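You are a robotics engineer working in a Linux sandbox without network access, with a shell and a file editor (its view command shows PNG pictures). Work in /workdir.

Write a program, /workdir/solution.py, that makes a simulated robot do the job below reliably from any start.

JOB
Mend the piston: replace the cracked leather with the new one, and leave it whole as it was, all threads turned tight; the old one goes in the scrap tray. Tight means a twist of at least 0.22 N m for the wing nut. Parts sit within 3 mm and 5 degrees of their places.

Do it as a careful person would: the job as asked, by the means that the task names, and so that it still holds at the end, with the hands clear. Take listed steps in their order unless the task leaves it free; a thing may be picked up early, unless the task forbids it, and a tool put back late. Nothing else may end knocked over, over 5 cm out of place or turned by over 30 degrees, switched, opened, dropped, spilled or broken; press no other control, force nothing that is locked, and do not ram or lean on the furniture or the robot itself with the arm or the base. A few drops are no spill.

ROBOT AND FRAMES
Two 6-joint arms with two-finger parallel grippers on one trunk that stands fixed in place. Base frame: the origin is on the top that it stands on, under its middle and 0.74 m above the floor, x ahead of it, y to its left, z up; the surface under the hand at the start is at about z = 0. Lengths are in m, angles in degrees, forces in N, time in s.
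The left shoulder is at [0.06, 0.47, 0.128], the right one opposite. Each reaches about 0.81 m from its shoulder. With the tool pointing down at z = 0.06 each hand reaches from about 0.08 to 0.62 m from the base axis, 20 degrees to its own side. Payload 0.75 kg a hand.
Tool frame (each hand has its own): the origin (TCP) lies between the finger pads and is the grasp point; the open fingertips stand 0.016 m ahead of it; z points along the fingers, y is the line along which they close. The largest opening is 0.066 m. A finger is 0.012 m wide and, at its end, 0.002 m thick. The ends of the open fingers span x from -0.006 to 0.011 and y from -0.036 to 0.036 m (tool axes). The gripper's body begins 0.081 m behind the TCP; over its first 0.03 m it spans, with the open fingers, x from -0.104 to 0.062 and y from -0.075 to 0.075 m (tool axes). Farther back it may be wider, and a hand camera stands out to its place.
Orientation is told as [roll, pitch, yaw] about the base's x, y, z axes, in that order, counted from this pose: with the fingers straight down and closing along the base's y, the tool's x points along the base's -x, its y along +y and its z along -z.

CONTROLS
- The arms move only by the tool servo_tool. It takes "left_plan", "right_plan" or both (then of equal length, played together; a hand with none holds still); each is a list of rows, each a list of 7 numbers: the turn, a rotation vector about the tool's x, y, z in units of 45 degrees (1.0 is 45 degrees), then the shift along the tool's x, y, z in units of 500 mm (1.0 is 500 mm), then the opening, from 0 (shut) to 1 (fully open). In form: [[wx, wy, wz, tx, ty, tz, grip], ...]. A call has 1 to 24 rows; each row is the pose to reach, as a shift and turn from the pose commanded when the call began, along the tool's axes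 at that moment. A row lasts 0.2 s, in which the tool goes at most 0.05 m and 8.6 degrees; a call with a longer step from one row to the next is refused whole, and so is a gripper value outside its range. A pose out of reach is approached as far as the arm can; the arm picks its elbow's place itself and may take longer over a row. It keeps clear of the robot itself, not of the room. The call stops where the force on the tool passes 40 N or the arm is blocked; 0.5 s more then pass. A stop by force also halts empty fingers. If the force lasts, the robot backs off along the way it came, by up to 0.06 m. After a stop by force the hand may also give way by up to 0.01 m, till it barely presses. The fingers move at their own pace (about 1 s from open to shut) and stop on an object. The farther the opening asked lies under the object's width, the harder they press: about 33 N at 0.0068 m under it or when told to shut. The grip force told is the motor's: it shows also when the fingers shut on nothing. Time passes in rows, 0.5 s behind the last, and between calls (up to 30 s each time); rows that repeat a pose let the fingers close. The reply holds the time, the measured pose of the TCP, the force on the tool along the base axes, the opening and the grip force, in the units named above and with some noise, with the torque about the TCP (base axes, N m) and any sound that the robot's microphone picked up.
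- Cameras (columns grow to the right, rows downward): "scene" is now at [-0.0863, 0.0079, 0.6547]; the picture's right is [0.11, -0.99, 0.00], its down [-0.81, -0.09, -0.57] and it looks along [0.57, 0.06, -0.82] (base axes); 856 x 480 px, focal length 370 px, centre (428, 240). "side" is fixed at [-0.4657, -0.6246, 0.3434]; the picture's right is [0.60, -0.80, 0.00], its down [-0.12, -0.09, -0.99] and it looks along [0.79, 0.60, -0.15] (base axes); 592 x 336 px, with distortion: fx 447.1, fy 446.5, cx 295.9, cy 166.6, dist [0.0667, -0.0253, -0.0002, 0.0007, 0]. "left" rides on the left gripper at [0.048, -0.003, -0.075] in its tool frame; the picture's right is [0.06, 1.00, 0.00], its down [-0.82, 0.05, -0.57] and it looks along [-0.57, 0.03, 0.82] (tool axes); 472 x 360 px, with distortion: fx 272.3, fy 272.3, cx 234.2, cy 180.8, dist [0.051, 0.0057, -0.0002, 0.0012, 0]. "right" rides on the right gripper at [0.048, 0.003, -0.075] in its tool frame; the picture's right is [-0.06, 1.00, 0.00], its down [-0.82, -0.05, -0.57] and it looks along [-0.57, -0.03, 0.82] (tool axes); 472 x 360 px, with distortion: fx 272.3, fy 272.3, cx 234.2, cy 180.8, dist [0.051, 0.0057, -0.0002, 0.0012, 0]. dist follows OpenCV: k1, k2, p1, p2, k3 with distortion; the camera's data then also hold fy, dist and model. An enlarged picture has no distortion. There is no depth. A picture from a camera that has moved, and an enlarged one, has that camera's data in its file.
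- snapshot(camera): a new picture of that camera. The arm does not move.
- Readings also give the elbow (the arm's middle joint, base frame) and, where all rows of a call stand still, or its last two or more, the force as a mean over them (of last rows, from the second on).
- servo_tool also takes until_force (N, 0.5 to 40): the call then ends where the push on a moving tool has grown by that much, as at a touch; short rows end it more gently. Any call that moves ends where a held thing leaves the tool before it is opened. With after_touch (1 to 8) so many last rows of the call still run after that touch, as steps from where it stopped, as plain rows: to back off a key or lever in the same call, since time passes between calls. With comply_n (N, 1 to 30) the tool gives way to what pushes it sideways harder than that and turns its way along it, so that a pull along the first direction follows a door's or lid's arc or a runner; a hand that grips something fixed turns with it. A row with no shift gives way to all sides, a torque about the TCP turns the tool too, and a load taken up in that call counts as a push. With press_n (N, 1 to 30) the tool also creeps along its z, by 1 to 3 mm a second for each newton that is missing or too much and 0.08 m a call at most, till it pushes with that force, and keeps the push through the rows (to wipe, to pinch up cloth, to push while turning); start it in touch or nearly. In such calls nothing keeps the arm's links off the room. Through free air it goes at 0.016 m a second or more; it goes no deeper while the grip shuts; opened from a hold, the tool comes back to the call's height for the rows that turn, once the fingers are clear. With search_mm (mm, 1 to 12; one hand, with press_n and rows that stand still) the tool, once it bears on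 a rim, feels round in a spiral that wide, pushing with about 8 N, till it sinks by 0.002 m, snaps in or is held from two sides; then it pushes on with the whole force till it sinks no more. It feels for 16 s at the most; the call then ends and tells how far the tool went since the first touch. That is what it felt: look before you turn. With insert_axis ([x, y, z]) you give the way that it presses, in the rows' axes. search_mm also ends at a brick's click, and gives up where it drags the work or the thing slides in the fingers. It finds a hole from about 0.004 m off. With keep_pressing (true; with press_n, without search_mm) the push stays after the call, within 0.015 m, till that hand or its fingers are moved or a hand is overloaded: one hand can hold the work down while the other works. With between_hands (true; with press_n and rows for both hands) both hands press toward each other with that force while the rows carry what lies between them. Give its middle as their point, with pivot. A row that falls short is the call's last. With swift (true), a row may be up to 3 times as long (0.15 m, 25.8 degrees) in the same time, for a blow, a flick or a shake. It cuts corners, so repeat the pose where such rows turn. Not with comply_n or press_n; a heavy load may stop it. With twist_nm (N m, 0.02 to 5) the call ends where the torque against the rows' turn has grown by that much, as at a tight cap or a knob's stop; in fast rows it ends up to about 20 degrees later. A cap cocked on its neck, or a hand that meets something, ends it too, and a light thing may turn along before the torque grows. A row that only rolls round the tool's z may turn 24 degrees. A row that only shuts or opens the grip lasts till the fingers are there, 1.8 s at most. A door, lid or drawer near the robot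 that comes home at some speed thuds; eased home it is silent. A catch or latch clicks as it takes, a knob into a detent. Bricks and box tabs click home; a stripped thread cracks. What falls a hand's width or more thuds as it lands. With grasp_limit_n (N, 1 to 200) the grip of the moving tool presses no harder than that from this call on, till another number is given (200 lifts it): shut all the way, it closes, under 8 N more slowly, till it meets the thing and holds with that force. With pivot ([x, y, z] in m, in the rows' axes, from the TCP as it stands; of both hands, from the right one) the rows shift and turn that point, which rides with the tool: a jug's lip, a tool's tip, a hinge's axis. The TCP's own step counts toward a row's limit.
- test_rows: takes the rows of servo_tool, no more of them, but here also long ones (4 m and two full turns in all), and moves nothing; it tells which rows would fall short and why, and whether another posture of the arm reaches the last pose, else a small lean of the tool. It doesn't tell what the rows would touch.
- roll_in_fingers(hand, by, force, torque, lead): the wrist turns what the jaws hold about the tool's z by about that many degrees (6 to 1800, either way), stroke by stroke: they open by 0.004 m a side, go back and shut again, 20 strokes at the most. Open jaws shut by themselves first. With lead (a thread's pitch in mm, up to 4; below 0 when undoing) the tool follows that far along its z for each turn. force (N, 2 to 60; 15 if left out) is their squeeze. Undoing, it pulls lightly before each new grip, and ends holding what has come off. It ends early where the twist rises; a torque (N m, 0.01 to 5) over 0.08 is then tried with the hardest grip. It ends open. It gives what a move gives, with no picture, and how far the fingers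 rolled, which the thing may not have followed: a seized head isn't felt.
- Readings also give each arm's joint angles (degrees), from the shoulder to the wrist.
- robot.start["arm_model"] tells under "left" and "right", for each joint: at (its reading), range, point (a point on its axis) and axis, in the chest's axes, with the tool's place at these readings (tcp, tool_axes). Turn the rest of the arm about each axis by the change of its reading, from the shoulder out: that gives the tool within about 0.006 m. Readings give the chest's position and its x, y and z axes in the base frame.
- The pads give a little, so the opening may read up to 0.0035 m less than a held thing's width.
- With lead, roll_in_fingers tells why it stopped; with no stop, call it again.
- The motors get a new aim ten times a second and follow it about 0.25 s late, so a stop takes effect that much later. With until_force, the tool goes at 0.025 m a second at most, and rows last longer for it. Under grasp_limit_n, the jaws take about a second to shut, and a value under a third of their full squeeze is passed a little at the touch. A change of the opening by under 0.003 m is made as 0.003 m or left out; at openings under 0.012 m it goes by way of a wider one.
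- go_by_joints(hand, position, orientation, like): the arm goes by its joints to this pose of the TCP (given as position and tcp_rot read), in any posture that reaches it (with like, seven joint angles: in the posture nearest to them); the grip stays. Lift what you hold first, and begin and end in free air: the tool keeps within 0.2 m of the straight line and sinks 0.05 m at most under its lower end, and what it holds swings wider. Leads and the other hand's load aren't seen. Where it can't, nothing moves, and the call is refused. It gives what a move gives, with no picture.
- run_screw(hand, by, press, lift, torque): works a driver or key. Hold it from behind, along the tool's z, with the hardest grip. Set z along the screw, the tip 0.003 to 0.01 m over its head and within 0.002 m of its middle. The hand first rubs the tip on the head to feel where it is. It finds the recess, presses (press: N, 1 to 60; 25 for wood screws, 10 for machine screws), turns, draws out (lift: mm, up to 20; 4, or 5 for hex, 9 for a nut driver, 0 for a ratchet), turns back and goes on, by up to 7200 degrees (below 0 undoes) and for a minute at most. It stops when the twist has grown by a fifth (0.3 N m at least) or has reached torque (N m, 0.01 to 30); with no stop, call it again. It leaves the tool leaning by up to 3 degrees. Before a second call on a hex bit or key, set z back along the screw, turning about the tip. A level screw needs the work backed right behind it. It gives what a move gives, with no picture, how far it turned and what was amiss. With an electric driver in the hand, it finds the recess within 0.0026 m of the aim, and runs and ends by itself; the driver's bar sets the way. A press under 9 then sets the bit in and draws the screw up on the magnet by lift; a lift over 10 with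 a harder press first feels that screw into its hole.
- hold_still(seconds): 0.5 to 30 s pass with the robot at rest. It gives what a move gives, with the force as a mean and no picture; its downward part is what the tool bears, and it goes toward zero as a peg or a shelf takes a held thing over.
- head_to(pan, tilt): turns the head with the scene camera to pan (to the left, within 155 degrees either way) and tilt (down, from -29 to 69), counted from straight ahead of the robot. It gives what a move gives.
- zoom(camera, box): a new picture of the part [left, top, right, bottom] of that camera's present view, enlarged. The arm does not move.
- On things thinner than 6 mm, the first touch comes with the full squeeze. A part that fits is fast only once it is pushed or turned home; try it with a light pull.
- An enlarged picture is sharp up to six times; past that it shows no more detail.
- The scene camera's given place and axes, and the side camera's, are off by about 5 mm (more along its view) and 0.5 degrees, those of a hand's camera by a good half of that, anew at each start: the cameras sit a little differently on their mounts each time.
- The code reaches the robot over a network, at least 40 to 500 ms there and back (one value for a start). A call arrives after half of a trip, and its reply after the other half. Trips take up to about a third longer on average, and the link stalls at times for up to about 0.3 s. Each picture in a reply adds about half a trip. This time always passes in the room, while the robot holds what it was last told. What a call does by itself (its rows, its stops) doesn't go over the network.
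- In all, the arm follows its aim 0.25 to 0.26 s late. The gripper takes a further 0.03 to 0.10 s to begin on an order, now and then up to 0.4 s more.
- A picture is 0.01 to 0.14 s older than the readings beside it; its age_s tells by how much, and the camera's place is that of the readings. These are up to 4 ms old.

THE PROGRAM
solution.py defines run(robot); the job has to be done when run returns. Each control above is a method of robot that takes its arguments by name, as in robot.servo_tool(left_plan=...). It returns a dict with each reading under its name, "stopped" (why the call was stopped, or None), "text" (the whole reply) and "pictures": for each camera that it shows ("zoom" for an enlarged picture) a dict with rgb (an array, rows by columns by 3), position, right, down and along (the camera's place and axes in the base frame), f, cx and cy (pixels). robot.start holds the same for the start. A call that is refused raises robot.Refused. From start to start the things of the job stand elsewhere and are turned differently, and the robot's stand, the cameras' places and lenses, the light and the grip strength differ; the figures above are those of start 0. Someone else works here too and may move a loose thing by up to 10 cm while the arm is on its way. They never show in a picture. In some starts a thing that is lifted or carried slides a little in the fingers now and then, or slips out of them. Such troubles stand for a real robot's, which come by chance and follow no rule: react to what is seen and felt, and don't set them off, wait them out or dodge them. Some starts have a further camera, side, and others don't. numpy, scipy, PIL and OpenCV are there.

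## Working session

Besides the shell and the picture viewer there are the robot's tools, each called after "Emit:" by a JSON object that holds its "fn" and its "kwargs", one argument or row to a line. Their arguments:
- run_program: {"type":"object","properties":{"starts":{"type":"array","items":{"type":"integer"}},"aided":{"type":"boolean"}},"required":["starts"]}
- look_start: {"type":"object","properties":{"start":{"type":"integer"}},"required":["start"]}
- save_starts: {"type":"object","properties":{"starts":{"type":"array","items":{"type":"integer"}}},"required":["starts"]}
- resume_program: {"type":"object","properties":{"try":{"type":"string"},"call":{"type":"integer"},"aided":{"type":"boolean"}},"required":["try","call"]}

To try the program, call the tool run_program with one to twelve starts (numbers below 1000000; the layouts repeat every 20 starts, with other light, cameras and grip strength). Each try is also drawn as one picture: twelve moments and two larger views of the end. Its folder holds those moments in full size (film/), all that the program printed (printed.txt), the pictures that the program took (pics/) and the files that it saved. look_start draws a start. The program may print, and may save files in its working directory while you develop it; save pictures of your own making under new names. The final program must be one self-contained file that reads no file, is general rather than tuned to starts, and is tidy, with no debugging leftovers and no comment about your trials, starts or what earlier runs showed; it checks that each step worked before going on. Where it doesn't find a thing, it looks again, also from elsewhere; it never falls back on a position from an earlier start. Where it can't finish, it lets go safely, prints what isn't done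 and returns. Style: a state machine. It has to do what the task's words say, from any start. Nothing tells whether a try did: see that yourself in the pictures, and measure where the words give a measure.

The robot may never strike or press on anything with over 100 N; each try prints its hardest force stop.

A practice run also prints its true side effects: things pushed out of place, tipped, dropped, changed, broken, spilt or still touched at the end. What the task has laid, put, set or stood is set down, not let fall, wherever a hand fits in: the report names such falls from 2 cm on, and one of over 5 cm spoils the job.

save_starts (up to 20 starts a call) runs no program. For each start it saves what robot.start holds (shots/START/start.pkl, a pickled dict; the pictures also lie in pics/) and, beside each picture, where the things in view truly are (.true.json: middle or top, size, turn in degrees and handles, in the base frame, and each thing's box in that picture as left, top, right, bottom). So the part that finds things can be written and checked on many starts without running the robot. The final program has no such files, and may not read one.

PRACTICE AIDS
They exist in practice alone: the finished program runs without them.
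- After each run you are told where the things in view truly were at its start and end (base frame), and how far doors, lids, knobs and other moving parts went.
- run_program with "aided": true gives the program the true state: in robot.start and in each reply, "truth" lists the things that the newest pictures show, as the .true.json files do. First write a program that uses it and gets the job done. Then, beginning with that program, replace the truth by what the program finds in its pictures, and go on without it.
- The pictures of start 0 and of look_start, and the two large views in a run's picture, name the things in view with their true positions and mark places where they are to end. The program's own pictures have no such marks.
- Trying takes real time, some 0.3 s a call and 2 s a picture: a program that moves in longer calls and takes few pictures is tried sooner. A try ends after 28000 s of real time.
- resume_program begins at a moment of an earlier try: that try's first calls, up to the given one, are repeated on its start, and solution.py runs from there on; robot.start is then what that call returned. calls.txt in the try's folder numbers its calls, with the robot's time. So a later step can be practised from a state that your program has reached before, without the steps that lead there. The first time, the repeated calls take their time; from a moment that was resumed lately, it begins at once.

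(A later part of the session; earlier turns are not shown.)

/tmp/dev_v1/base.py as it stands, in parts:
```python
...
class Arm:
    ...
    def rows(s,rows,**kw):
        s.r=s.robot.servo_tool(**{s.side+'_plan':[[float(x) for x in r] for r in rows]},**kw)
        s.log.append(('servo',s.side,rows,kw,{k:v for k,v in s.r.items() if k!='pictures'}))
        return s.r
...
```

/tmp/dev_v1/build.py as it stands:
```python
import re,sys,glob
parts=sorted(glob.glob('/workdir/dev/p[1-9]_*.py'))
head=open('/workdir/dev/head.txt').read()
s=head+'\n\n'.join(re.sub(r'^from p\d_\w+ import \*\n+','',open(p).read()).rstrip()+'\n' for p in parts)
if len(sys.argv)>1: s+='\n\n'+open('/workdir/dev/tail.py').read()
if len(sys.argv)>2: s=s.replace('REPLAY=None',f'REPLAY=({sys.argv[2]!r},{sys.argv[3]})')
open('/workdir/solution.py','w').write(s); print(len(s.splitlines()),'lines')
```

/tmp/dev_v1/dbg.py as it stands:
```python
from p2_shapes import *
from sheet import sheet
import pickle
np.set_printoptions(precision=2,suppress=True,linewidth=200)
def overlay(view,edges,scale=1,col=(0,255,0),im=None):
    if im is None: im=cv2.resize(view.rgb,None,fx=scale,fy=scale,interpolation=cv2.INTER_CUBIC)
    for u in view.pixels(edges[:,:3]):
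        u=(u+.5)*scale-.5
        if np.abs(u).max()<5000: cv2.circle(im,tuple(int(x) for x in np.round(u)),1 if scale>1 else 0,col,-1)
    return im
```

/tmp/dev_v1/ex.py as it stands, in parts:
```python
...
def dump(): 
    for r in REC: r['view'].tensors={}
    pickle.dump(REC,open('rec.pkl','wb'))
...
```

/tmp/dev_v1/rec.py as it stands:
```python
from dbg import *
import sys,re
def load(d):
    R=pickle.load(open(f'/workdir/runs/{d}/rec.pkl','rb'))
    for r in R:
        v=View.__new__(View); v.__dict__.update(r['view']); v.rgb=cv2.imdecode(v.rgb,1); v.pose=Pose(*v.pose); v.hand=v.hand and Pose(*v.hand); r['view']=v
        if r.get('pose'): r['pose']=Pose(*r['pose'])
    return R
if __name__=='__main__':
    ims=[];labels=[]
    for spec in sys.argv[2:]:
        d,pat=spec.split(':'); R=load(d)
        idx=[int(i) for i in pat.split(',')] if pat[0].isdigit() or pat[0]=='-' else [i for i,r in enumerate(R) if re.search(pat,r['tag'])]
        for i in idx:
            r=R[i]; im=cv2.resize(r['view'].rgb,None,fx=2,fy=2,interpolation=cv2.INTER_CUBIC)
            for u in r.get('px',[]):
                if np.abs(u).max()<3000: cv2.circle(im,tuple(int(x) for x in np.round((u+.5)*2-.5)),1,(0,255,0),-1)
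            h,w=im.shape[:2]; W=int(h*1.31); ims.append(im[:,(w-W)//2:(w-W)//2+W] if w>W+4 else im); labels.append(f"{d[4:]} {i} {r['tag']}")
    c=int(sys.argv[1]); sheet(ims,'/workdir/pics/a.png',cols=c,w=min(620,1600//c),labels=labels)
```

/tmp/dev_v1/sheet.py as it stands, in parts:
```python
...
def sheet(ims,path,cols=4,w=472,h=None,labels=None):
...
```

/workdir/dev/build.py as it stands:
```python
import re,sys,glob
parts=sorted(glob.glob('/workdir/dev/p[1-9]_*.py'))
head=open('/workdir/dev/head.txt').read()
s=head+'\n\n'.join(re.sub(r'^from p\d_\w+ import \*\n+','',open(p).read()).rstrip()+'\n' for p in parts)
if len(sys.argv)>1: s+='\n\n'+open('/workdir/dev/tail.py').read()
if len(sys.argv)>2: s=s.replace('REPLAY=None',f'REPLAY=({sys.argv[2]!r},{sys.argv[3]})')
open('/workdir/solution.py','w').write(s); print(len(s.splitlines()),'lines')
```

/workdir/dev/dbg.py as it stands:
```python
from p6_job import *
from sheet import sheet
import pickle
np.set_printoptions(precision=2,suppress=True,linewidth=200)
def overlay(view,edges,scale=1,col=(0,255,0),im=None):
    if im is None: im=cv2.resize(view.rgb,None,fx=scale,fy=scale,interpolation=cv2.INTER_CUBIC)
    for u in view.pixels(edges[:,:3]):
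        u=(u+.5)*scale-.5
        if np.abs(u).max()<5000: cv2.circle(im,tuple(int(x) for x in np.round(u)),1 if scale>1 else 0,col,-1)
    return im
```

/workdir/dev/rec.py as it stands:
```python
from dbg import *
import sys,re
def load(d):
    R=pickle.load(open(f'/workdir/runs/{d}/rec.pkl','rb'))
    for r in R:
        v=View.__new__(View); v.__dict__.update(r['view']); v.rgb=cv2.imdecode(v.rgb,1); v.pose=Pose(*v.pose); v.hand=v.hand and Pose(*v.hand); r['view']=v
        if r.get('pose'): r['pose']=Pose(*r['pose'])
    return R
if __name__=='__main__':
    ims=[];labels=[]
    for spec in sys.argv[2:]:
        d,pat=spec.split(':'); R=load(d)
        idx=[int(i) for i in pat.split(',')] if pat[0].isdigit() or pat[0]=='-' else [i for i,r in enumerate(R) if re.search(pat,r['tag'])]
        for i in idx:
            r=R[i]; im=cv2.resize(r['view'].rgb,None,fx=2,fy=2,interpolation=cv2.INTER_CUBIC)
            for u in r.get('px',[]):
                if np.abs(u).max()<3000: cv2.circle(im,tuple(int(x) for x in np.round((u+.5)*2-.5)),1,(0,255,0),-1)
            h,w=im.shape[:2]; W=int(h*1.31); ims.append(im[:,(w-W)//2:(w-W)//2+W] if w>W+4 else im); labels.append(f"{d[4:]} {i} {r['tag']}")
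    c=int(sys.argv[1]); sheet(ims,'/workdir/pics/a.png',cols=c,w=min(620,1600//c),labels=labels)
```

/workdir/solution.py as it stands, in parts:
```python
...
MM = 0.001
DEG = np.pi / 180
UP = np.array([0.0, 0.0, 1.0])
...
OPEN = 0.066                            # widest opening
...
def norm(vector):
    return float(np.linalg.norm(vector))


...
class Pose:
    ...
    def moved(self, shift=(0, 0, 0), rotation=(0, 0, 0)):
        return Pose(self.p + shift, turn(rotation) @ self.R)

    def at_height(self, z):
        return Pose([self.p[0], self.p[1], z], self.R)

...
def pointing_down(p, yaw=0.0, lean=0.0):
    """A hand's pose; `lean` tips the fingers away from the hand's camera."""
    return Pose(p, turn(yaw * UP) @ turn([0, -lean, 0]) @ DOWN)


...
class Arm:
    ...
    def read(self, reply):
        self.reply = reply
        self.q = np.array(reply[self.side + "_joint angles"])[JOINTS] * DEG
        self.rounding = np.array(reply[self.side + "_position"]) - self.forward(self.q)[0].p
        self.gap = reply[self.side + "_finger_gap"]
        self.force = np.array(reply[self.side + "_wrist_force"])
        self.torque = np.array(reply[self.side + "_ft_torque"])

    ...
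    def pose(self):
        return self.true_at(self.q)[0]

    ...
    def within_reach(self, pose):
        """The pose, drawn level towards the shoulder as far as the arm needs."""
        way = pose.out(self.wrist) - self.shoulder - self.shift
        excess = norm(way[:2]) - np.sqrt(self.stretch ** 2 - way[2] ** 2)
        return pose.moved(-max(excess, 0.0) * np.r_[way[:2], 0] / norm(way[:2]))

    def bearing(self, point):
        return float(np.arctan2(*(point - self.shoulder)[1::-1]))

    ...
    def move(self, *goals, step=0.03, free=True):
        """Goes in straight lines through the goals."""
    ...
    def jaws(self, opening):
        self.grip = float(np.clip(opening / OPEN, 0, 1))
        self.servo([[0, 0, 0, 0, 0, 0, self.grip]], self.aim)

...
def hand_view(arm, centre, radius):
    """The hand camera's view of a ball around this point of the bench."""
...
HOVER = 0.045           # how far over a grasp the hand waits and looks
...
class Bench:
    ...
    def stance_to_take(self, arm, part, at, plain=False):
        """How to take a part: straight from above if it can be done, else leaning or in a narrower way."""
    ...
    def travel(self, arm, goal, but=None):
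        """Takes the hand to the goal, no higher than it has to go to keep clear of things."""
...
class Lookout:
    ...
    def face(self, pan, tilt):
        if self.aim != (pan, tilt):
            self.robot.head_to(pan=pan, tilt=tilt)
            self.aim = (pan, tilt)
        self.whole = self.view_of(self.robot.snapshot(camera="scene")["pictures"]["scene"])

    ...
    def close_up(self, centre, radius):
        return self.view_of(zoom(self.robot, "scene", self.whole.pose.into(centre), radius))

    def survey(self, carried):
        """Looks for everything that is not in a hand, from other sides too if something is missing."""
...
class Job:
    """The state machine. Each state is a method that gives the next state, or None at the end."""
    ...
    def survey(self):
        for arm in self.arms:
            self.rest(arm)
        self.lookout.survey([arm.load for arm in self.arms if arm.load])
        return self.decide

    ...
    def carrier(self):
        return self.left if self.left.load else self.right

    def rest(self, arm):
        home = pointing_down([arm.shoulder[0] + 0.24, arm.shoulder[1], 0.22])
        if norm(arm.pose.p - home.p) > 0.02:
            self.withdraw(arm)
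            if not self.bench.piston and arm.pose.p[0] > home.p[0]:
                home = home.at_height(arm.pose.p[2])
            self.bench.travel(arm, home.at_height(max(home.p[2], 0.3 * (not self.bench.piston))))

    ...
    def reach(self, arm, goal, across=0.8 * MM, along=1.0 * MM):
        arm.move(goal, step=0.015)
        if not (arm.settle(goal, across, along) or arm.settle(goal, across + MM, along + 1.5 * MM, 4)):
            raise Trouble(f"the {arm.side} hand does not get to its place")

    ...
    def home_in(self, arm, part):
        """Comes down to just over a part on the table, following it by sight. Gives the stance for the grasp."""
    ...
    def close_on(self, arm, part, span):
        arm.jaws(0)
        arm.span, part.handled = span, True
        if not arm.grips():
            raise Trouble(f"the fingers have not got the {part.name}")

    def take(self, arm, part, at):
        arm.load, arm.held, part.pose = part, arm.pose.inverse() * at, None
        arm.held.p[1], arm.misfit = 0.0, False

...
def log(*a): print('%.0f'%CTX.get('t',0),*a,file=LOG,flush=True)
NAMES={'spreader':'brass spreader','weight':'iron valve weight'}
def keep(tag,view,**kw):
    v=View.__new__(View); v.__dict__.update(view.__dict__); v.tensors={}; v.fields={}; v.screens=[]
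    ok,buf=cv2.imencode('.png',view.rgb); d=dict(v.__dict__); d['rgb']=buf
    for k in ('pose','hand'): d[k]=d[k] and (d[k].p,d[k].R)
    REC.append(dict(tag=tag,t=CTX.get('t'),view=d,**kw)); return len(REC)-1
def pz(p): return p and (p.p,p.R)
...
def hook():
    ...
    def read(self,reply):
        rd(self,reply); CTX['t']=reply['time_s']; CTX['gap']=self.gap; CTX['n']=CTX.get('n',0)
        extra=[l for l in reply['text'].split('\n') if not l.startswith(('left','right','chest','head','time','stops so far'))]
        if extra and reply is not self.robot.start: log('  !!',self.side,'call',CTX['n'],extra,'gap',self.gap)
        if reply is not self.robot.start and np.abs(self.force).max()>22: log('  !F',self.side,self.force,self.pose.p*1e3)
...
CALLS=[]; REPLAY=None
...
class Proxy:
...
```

View /workdir/pics/a.png

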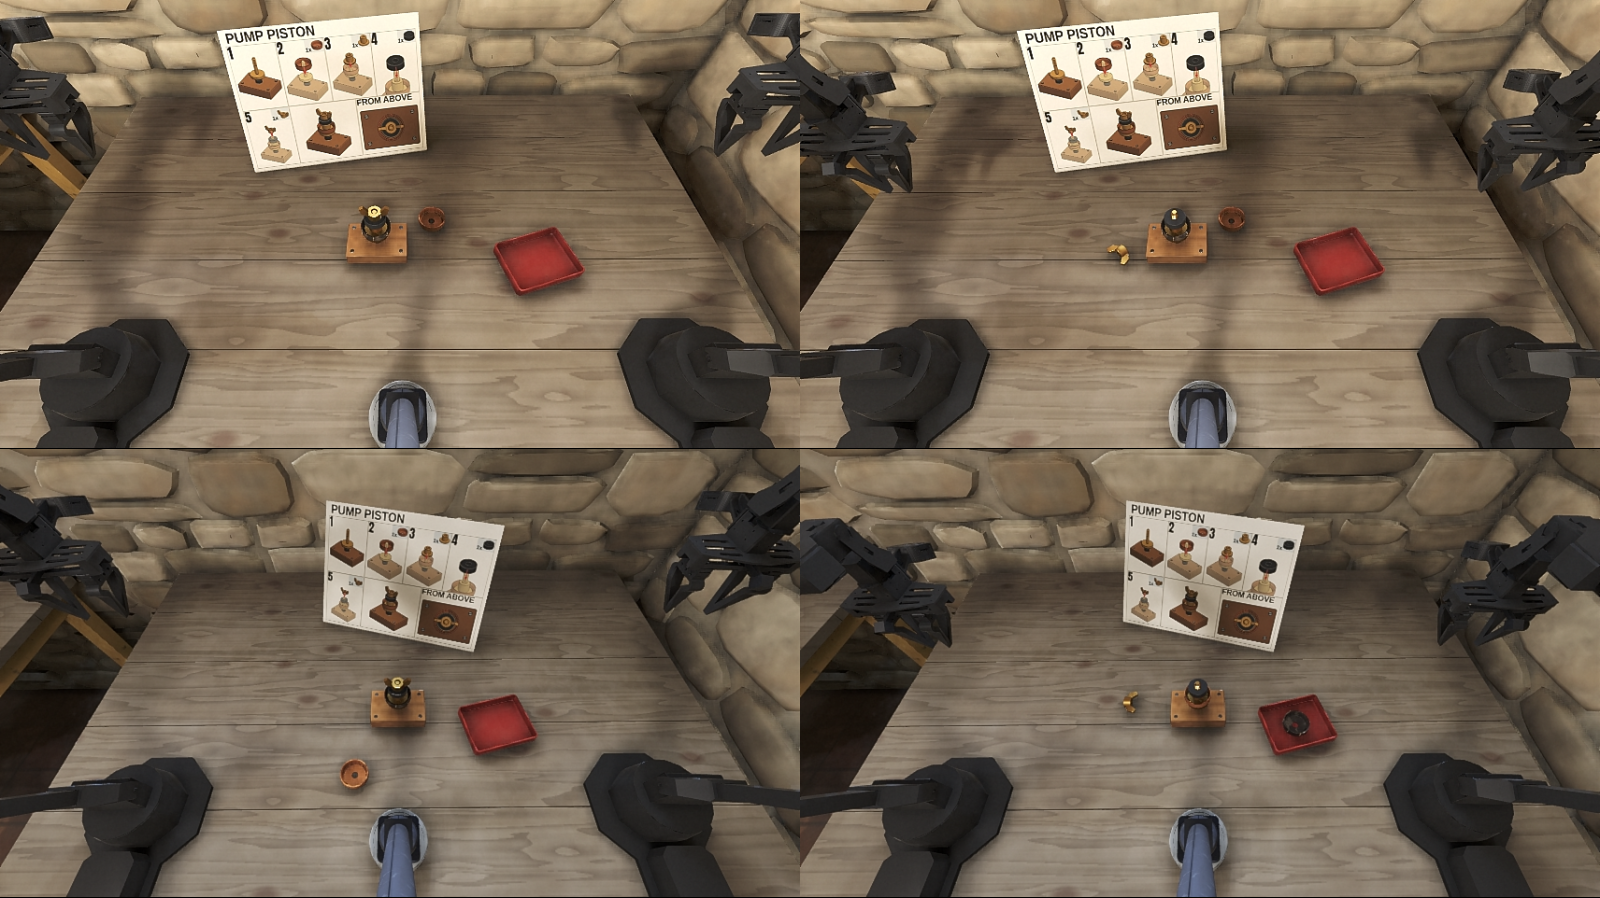

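```bash
cd /workdir/dev; cat > exp_drop.py <<'E'

# ---- experiment: let every part go in mid-carry, then photograph
class Drops(Job):
    def park(self):
        bench, arm = self.bench, self.carrier(); part = arm.load; rng = self.rng
        a = self.dirs.pop(); goal = arm.pose.moved([0.14*np.cos(a), 0.14*np.sin(a), 0], rng.uniform(-1,1)*UP)
        if bench.piston and norm((arm.pose.p-bench.piston.p)[:2])>.04: goal=arm.pose.moved(.8*(bench.piston.p-arm.pose.p)*[1,1,0]); goal=goal.at_height(.17)
        else: goal = goal.at_height(0.09)
        goal = arm.within_reach(goal)
        sv = arm.servo
        def servo(rows, aim, **o):
            k = int(rng.integers(1, max(2,len(rows)-7)))
            for r in rows[k:]: r[6] = min(1,(arm.span+0.008)/OPEN)
            arm.grip = rows[-1][6]; arm.load=None; arm.servo = sv; log('DROP', part.name, k, len(rows))
            return sv(rows, aim, **o)
        arm.servo = servo
        bench.travel(arm, goal); arm.move(arm.within_reach(arm.pose.at_height(.17)))
        return self.nxt
    def nxt(self):
        bench=self.bench
        if bench.stack: return self.take_off
        if bench.new.pose: 
            arm=self.left; part=bench.new
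            if not bench.stance_to_take(arm, part, part.pose): return self.photo
            stance = self.home_in(arm, part); self.reach(arm, stance.hand, across=1.5 * MM); self.close_on(arm, part, stance.span); self.take(arm, part, part.pose)
            arm.move(arm.within_reach(arm.pose.moved(HOVER * UP))); return self.park
        return self.photo
    def deliver(self): return self.park
    def recover(self):
        Job.recover(self); return self.photo if self.troubles<2 else None
    def photo(self):
        for arm in self.arms: self.rest(arm)
        lo=self.lookout; lo.face(0,55); b=self.bench
        out=dict(first=keep('first',self.first),whole=keep('whole',lo.whole),piston=pz(b.piston),tray=pz(b.tray),leaflet=pz(b.leaflet),things=[])
        r=lo.robot.snapshot(camera='scene'); T={t['name']:t for t in r['truth']}
        for part in b.parts:
            t=T.get(NAMES.get(part.name,part.name))
            if not t: log('not in view',part.name); continue
            c=np.array(t.get('centre') or t['top']); e=dict(name=part.name,truth=t,scene=keep('scene',lo.close_up(c+self.rng.uniform(-.01,.01,3)*[1,1,0],.055))); out['things'].append(e); log('REST',part.name,t)
        arm=self.left; arm.jaws(OPEN)
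        for e in out['things']:
            c=np.array(e['truth'].get('centre') or e['truth']['top'])
            if e['truth'].get('tilt',0)<5 and c[2]<.015: continue
            try:
                b.travel(arm,arm.within_reach(pointing_down([*c[:2],.15],arm.bearing(c))))
                e['hand']=keep('hand',hand_view(arm,c,.055)); e['gap']=arm.gap
            except Trouble as x: log(x)
        pickle.dump(out,open('drops.pkl','wb'))
    def run(self):
        self.rng=np.random.default_rng(int(1e4*abs(self.left.q).sum()+1e3*self.left.force.sum())%100000)
        self.survey(); self.first=self.lookout.whole
        self.dirs=list(self.rng.permutation(np.array([50,100,150,-150,0])*DEG+self.rng.uniform(-.3,.3)))
        state=self.unscrew
        while state:
            try: state=state()
            except Trouble as t: log('TROUBLE',t); self.troubles+=1; state=self.recover
def run(robot):
    hook()
    try: Drops(Proxy(robot)).run()
    finally:
        log('END calls',CTX['n'],'cpu %.0f'%time.process_time()); pickle.dump(REC,open('rec.pkl','wb')); pickle.dump(CALLS,open('calls.pkl','wb'))
E
cp ../solution.py sol_018.py; python3 build.py d; cat exp_drop.py >> ../solution.py; python3 -c "import ast;ast.parse(open('/workdir/solution.py').read())"
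```

```text
1665 lines
```

Emit:
{"fn": "run_program", "kwargs": {
  "starts": [0,1,2,3,4,5,6,7,9,11,12,13],
  "aided": true
}}

```text
start 0: the program ran to its end; ended at 279 s after 152 calls; force stops 0; side effects: piston leather old was dropped, not set down; picture: runs/019_start0/film.png
truly, at the start (base frame, m): new leather middle [0.258, 0.278, 0.009], turned 70.0 degrees; brass spreader middle [0.27, 0.05, 0.079], turned -90.0 degrees; iron valve weight middle [0.27, 0.05, 0.099], turned -90.0 degrees; wing nut middle [0.27, 0.05, 0.12], turned -90.0 degrees; cracked leather middle [0.27, 0.05, 0.071], turned -90.0 degrees; scrap tray top [0.255, -0.112, 0.004], turned -103.0 degrees; piston leaflet middle [0.566, -0.022, 0.133], turned -99.0 degrees; scrap tray middle [0.255, -0.112, 0.013], turned -103.0 degrees
truly, at the end (base frame, m): new leather middle [0.24, 0.216, 0.009], turned 100.0 degrees; brass spreader middle [0.182, 0.011, 0.013], turned 180.0 degrees; iron valve weight middle [0.328, 0.147, 0.007], turned -132.0 degrees; wing nut middle [0.24, 0.152, 0.014], turned 21.0 degrees; cracked leather middle [0.368, 0.065, 0.009], turned -100.0 degrees; scrap tray top [0.255, -0.112, 0.004], turned -103.0 degrees; scrap tray middle [0.255, -0.112, 0.013], turned -103.0 degrees

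start 1: the program ran to its end; ended at 225 s after 129 calls; force stops 0; side effects: none; picture: runs/019_start1/film.png
truly, at the start (base frame, m): new leather middle [0.367, 0.173, 0.009], turned 31.0 degrees; brass spreader middle [0.32, 0.05, 0.079], turned -90.0 degrees; iron valve weight middle [0.32, 0.05, 0.099], turned -90.0 degrees; wing nut middle [0.32, 0.05, 0.12], turned -90.0 degrees; cracked leather middle [0.32, 0.05, 0.071], turned -90.0 degrees; scrap tray top [0.456, -0.225, 0.004], turned -91.0 degrees; scrap tray middle [0.456, -0.225, 0.013], turned -91.0 degrees; piston leaflet middle [0.654, 0.119, 0.133], turned -106.0 degrees
truly, at the end (base frame, m): new leather middle [0.367, 0.173, 0.009], turned 31.0 degrees; brass spreader middle [0.32, 0.051, 0.079], turned -90.0 degrees; iron valve weight middle [0.32, 0.051, 0.099], turned -90.0 degrees; wing nut middle [0.32, 0.05, 0.13], turned 35.0 degrees; cracked leather middle [0.32, 0.051, 0.071], turned -90.0 degrees; scrap tray top [0.456, -0.225, 0.004], turned -91.0 degrees; scrap tray middle [0.456, -0.225, 0.013], turned -91.0 degrees; piston leaflet middle [0.654, 0.119, 0.133], turned -106.0 degrees

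start 2: the program ran to its end; ended at 327 s after 162 calls; force stops 0; side effects: piston leather old on the floor; piston leather old was dropped, not set down; picture: runs/019_start2/film.png
truly, at the start (base frame, m): new leather middle [0.219, 0.227, 0.009], turned 127.0 degrees; brass spreader middle [0.32, 0.1, 0.079], turned -90.0 degrees; iron valve weight middle [0.32, 0.1, 0.099], turned -90.0 degrees; wing nut middle [0.32, 0.1, 0.12], turned -90.0 degrees; cracked leather middle [0.32, 0.1, 0.071], turned -90.0 degrees; scrap tray top [0.377, -0.099, 0.004], turned -101.0 degrees; scrap tray middle [0.377, -0.099, 0.013], turned -101.0 degrees; piston leaflet middle [0.653, 0.001, 0.133], turned -76.0 degrees
truly, at the end (base frame, m): new leather middle [0.224, 0.126, 0.017], turned -148.0 degrees; brass spreader middle [0.212, 0.067, 0.013], turned -106.0 degrees; iron valve weight middle [0.384, 0.102, 0.007], turned -102.0 degrees; wing nut middle [0.209, 0.156, 0.014], turned 41.0 degrees; cracked leather middle [-2.501, 1.832, -0.731], turned -24.0 degrees; scrap tray top [0.377, -0.099, 0.004], turned -101.0 degrees; scrap tray middle [0.377, -0.099, 0.013], turned -101.0 degrees; piston leaflet middle [0.653, 0.001, 0.133], turned -76.0 degrees

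start 3: the program ran to its end; ended at 255 s after 132 calls; force stops 0; side effects: none; picture: runs/019_start3/film.png
truly, at the start (base frame, m): new leather middle [0.301, 0.217, 0.009], turned -128.0 degrees; brass spreader middle [0.32, 0.05, 0.079], turned -90.0 degrees; iron valve weight middle [0.32, 0.05, 0.099], turned -90.0 degrees; wing nut middle [0.32, 0.05, 0.12], turned -90.0 degrees; cracked leather middle [0.32, 0.05, 0.071], turned -90.0 degrees; scrap tray top [0.264, -0.163, 0.004], turned -89.0 degrees; scrap tray middle [0.264, -0.163, 0.013], turned -89.0 degrees; piston leaflet middle [0.528, 0.11, 0.133], turned -86.0 degrees
truly, at the end (base frame, m): new leather middle [0.301, 0.217, 0.009], turned -128.0 degrees; brass spreader middle [0.32, 0.05, 0.079], turned -90.0 degrees; iron valve weight middle [0.315, 0.049, 0.119], turned -90.0 degrees; wing nut middle [0.422, 0.049, 0.012], turned 91.0 degrees; cracked leather middle [0.32, 0.05, 0.071], turned -90.0 degrees; scrap tray top [0.264, -0.163, 0.004], turned -89.0 degrees; piston leaflet middle [0.531, 0.11, 0.133], turned -85.0 degrees; scrap tray middle [0.264, -0.163, 0.013], turned -89.0 degrees

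start 4: the program ran to its end; ended at 295 s after 162 calls; force stops 0; side effects: piston leather old was dropped, not set down; picture: runs/019_start4/film.png
truly, at the start (base frame, m): new leather middle [0.224, 0.243, 0.009], turned 37.0 degrees; brass spreader middle [0.27, 0.0, 0.079], turned -90.0 degrees; iron valve weight middle [0.27, 0.0, 0.099], turned -90.0 degrees; wing nut middle [0.27, 0.0, 0.12], turned -90.0 degrees; cracked leather middle [0.27, 0.0, 0.071], turned -90.0 degrees; scrap tray top [0.295, -0.211, 0.004], turned -59.0 degrees; scrap tray middle [0.295, -0.211, 0.013], turned -59.0 degrees; piston leaflet middle [0.602, -0.013, 0.133], turned -87.0 degrees
truly, at the end (base frame, m): new leather middle [0.28, 0.223, 0.009], turned 37.0 degrees; brass spreader middle [0.327, 0.026, 0.016], turned -74.0 degrees; iron valve weight middle [0.249, 0.034, 0.05], turned -123.0 degrees; wing nut middle [0.181, 0.022, 0.014], turned -7.0 degrees; cracked leather middle [0.27, -0.001, 0.071], turned -80.0 degrees; scrap tray top [0.295, -0.211, 0.004], turned -59.0 degrees; scrap tray middle [0.295, -0.211, 0.013], turned -59.0 degrees; piston leaflet middle [0.602, -0.013, 0.133], turned -87.0 degrees

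start 5: the program ran to its end; ended at 220 s after 127 calls; force stops 0; side effects: none; picture: runs/019_start5/film.png
truly, at the start (base frame, m): new leather middle [0.407, 0.064, 0.009], turned 50.0 degrees; brass spreader middle [0.32, 0.0, 0.079], turned -90.0 degrees; iron valve weight middle [0.32, 0.0, 0.099], turned -90.0 degrees; wing nut middle [0.32, 0.0, 0.12], turned -90.0 degrees; cracked leather middle [0.32, 0.0, 0.071], turned -90.0 degrees; scrap tray top [0.417, -0.264, 0.004], turned -79.0 degrees; scrap tray middle [0.417, -0.264, 0.013], turned -79.0 degrees; piston leaflet middle [0.628, 0.121, 0.133], turned -100.0 degrees
truly, at the end (base frame, m): new leather middle [0.407, 0.064, 0.009], turned 50.0 degrees; brass spreader middle [0.32, -0.001, 0.079], turned -90.0 degrees; iron valve weight middle [0.32, -0.001, 0.099], turned -90.0 degrees; wing nut middle [0.32, 0.0, 0.13], turned -2.0 degrees; cracked leather middle [0.32, -0.001, 0.071], turned -90.0 degrees; scrap tray top [0.417, -0.264, 0.004], turned -79.0 degrees; scrap tray middle [0.417, -0.264, 0.013], turned -79.0 degrees; piston leaflet middle [0.628, 0.121, 0.133], turned -100.0 degrees

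start 6: the program ran to its end; ended at 296 s after 150 calls; force stops 0; side effects: piston leather old was dropped, not set down; picture: runs/019_start6/film.png
truly, at the start (base frame, m): new leather middle [0.116, 0.306, 0.009], turned 133.0 degrees; brass spreader middle [0.17, 0.15, 0.079], turned -90.0 degrees; iron valve weight middle [0.17, 0.15, 0.099], turned -90.0 degrees; wing nut middle [0.17, 0.15, 0.12], turned -90.0 degrees; cracked leather middle [0.17, 0.15, 0.071], turned -90.0 degrees; scrap tray top [0.164, -0.12, 0.004], turned -116.0 degrees; piston leaflet middle [0.444, 0.212, 0.133], turned -87.0 degrees
truly, at the end (base frame, m): new leather middle [0.133, 0.358, 0.009], turned 135.0 degrees; brass spreader middle [0.059, 0.121, 0.013], turned -80.0 degrees; iron valve weight middle [0.068, 0.245, 0.007], turned 79.0 degrees; wing nut middle [0.236, 0.171, 0.011], turned 49.0 degrees; cracked leather middle [0.225, 0.279, 0.009], turned 99.0 degrees; scrap tray top [0.164, -0.12, 0.004], turned -116.0 degrees; piston leaflet middle [0.444, 0.212, 0.133], turned -87.0 degrees; scrap tray middle [0.164, -0.12, 0.013], turned -116.0 degrees

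start 7: the program ran to its end; ended at 301 s after 160 calls; force stops 0; side effects: none; picture: runs/019_start7/film.png
truly, at the start (base frame, m): new leather middle [0.203, 0.2, 0.009], turned 34.0 degrees; brass spreader middle [0.22, 0.0, 0.079], turned -90.0 degrees; iron valve weight middle [0.22, 0.0, 0.099], turned -90.0 degrees; wing nut middle [0.22, 0.0, 0.12], turned -90.0 degrees; cracked leather middle [0.22, 0.0, 0.071], turned -90.0 degrees; scrap tray top [0.232, -0.163, 0.004], turned -100.0 degrees; scrap tray middle [0.232, -0.163, 0.013], turned -100.0 degrees; piston leaflet middle [0.489, 0.084, 0.133], turned -82.0 degrees
truly, at the end (base frame, m): new leather middle [0.231, 0.097, 0.017], turned 40.0 degrees; brass spreader middle [0.331, 0.003, 0.013], turned -69.0 degrees; iron valve weight middle [0.197, 0.113, 0.007], turned -69.0 degrees; wing nut middle [0.153, -0.026, 0.013], turned 17.0 degrees; cracked leather middle [0.221, 0.001, 0.071], turned -86.0 degrees; scrap tray top [0.232, -0.163, 0.004], turned -100.0 degrees; scrap tray middle [0.232, -0.163, 0.013], turned -100.0 degrees; piston leaflet middle [0.489, 0.084, 0.133], turned -82.0 degrees

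start 9: the program ran to its end; ended at 334 s after 171 calls; force stops 0; side effects: piston leather old was dropped, not set down; picture: runs/019_start9/film.png
truly, at the start (base frame, m): new leather middle [0.379, 0.026, 0.009], turned 1.0 degrees; brass spreader middle [0.27, 0.0, 0.079], turned -90.0 degrees; iron valve weight middle [0.27, 0.0, 0.099], turned -90.0 degrees; wing nut middle [0.27, 0.0, 0.12], turned -90.0 degrees; cracked leather middle [0.27, 0.0, 0.071], turned -90.0 degrees; scrap tray top [0.339, -0.283, 0.004], turned -105.0 degrees; scrap tray middle [0.339, -0.283, 0.013], turned -105.0 degrees; piston leaflet middle [0.567, 0.114, 0.133], turned -79.0 degrees
truly, at the end (base frame, m): new leather middle [0.352, 0.024, 0.009], turned 4.0 degrees; brass spreader middle [0.196, 0.055, 0.013], turned -59.0 degrees; iron valve weight middle [0.258, 0.111, 0.007], turned -45.0 degrees; wing nut middle [0.13, -0.068, 0.014], turned 33.0 degrees; cracked leather middle [0.408, 0.097, 0.009], turned -101.0 degrees; scrap tray top [0.339, -0.283, 0.004], turned -105.0 degrees; piston leaflet middle [0.567, 0.114, 0.133], turned -79.0 degrees; scrap tray middle [0.339, -0.283, 0.013], turned -105.0 degrees

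start 11: the program ran to its end; ended at 328 s after 155 calls; force stops 0; side effects: piston leather old was dropped, not set down; picture: runs/019_start11/film.png
truly, at the start (base frame, m): new leather middle [0.436, 0.249, 0.009], turned 50.0 degrees; brass spreader middle [0.32, 0.05, 0.079], turned -90.0 degrees; iron valve weight middle [0.32, 0.05, 0.099], turned -90.0 degrees; wing nut middle [0.32, 0.05, 0.12], turned -90.0 degrees; cracked leather middle [0.32, 0.05, 0.071], turned -90.0 degrees; scrap tray top [0.267, -0.154, 0.004], turned -99.0 degrees; scrap tray middle [0.267, -0.154, 0.013], turned -99.0 degrees; piston leaflet middle [0.642, -0.031, 0.133], turned -76.0 degrees
truly, at the end (base frame, m): new leather middle [0.433, 0.247, 0.009], turned 47.0 degrees; brass spreader middle [0.088, 0.066, 0.016], turned -146.0 degrees; iron valve weight middle [0.389, 0.107, 0.007], turned -92.0 degrees; wing nut middle [0.277, 0.196, 0.012], turned 68.0 degrees; cracked leather middle [0.32, 0.05, 0.071], turned -118.0 degrees; scrap tray top [0.267, -0.154, 0.004], turned -99.0 degrees; scrap tray middle [0.267, -0.154, 0.013], turned -99.0 degrees; piston leaflet middle [0.642, -0.031, 0.133], turned -76.0 degrees

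start 12: the program ran to its end; ended at 278 s after 146 calls; force stops 0; side effects: piston leather old was dropped, not set down; picture: runs/019_start12/film.png
truly, at the start (base frame, m): new leather middle [0.263, 0.043, 0.009], turned -68.0 degrees; brass spreader middle [0.22, 0.15, 0.079], turned -90.0 degrees; iron valve weight middle [0.22, 0.15, 0.099], turned -90.0 degrees; wing nut middle [0.22, 0.15, 0.12], turned -90.0 degrees; cracked leather middle [0.22, 0.15, 0.071], turned -90.0 degrees; scrap tray top [0.247, -0.115, 0.004], turned -64.0 degrees; piston leaflet middle [0.482, 0.225, 0.133], turned -85.0 degrees
truly, at the end (base frame, m): new leather middle [0.354, -0.031, 0.009], turned -90.0 degrees; brass spreader middle [0.261, 0.237, 0.013], turned -116.0 degrees; iron valve weight middle [0.315, 0.174, 0.007], turned -123.0 degrees; wing nut middle [0.195, 0.2, 0.044], turned 10.0 degrees; cracked leather middle [0.183, 0.043, 0.009], turned 144.0 degrees; scrap tray top [0.247, -0.115, 0.004], turned -64.0 degrees; piston leaflet middle [0.482, 0.225, 0.133], turned -85.0 degrees; scrap tray middle [0.247, -0.115, 0.013], turned -64.0 degrees

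start 13: the program ran to its end; ended at 310 s after 173 calls; force stops 0; side effects: piston leather old was dropped, not set down; picture: runs/019_start13/film.png
truly, at the start (base frame, m): new leather middle [0.382, -0.063, 0.009], turned -87.0 degrees; brass spreader middle [0.32, 0.05, 0.079], turned -90.0 degrees; iron valve weight middle [0.32, 0.05, 0.099], turned -90.0 degrees; wing nut middle [0.32, 0.05, 0.12], turned -90.0 degrees; cracked leather middle [0.32, 0.05, 0.071], turned -90.0 degrees; scrap tray top [0.28, -0.266, 0.004], turned -72.0 degrees; scrap tray middle [0.28, -0.266, 0.013], turned -72.0 degrees; piston leaflet middle [0.66, 0.161, 0.133], turned -80.0 degrees
truly, at the end (base frame, m): new leather middle [0.391, -0.009, 0.009], turned -121.0 degrees; brass spreader middle [0.208, 0.083, 0.013], turned -109.0 degrees; iron valve weight middle [0.274, 0.148, 0.007], turned -96.0 degrees; wing nut middle [0.428, 0.043, 0.012], turned 172.0 degrees; cracked leather middle [0.356, 0.145, 0.009], turned -95.0 degrees; scrap tray top [0.28, -0.266, 0.004], turned -72.0 degrees; piston leaflet middle [0.66, 0.161, 0.133], turned -80.0 degrees; scrap tray middle [0.28, -0.266, 0.013], turned -72.0 degrees
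```

```bash
cd /workdir/dev; cp sol_018.py ../solution.py; grep -h "REST" ../runs/019_start0/log.txt | head -1 | cut -c1-400; python3 - <<'E'
from rec import *
import os
ims=[];lab=[]
for n in (0,1,2,3,4,5,6,7,9,11,12,13):
    d=f'019_start{n}'
    T=[l.strip()[:70] for l in open(f'/workdir/runs/{d}/log.txt') if 'TROUBLE' in l]
    if T: print(n,T)
    if not os.path.exists(f'/workdir/runs/{d}/drops.pkl'): continue
    D=pickle.load(open(f'/workdir/runs/{d}/drops.pkl','rb')); R=load(d)
    for e in D['things']:
        t=e['truth']; c=t['centre']
        if t['tilt']>3 or .015<c[2]<.068:
            print(n,e['name'],c,t['yaw'],t['tilt'],'hand' in e)
            ims.append(R[e['scene']]['view'].rgb[:,110:746]); lab.append(f"{n} {e['name']} {t['tilt']}")
sheet(ims,'/workdir/pics/a.png',cols=5,w=320,labels=lab)
E
```

```text
277 REST cracked leather {'name': 'cracked leather', 'centre': [0.368, 0.065, 0.009], 'size': [0.056, 0.056, 0.018], 'yaw': -100.0, 'tilt': 0, 'foot_top_z': [0.0, 0.018]}
1 ["203 TROUBLE Trouble('the piston does not look as it should') call 110 ", '203 TROUBLE the piston does not look as it should']
2 new leather [0.224, 0.126, 0.017] -148.0 22 True
3 ["226 TROUBLE Trouble('the piston does not look as it should') call 113 ", '226 TROUBLE the piston does not look as it should']
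3 weight [0.315, 0.049, 0.119] -90.0 41 True
3 wing nut [0.422, 0.049, 0.012] 91.0 90 True
4 ['274 TROUBLE the new leather is not where it was']
4 spreader [0.327, 0.026, 0.016] -74.0 162 True
4 weight [0.249, 0.034, 0.05] -123.0 55 True
5 ["193 TROUBLE Trouble('the weight has left the left hand') call 105 ['ta", '193 TROUBLE the weight has left the left hand']
6 cracked leather [0.225, 0.279, 0.009] 99.0 180 True
6 wing nut [0.236, 0.171, 0.011] 49.0 127 True
7 new leather [0.231, 0.097, 0.017] 40.0 20 True
7 wing nut [0.153, -0.026, 0.013] 17.0 90 True
9 cracked leather [0.408, 0.097, 0.009] -101.0 180 True
11 spreader [0.088, 0.066, 0.016] -146.0 112 True
11 wing nut [0.277, 0.196, 0.012] 68.0 90 True
12 cracked leather [0.183, 0.043, 0.009] 144.0 180 True
12 wing nut [0.195, 0.2, 0.044] 10.0 0 True
13 wing nut [0.428, 0.043, 0.012] 172.0 90 True
```

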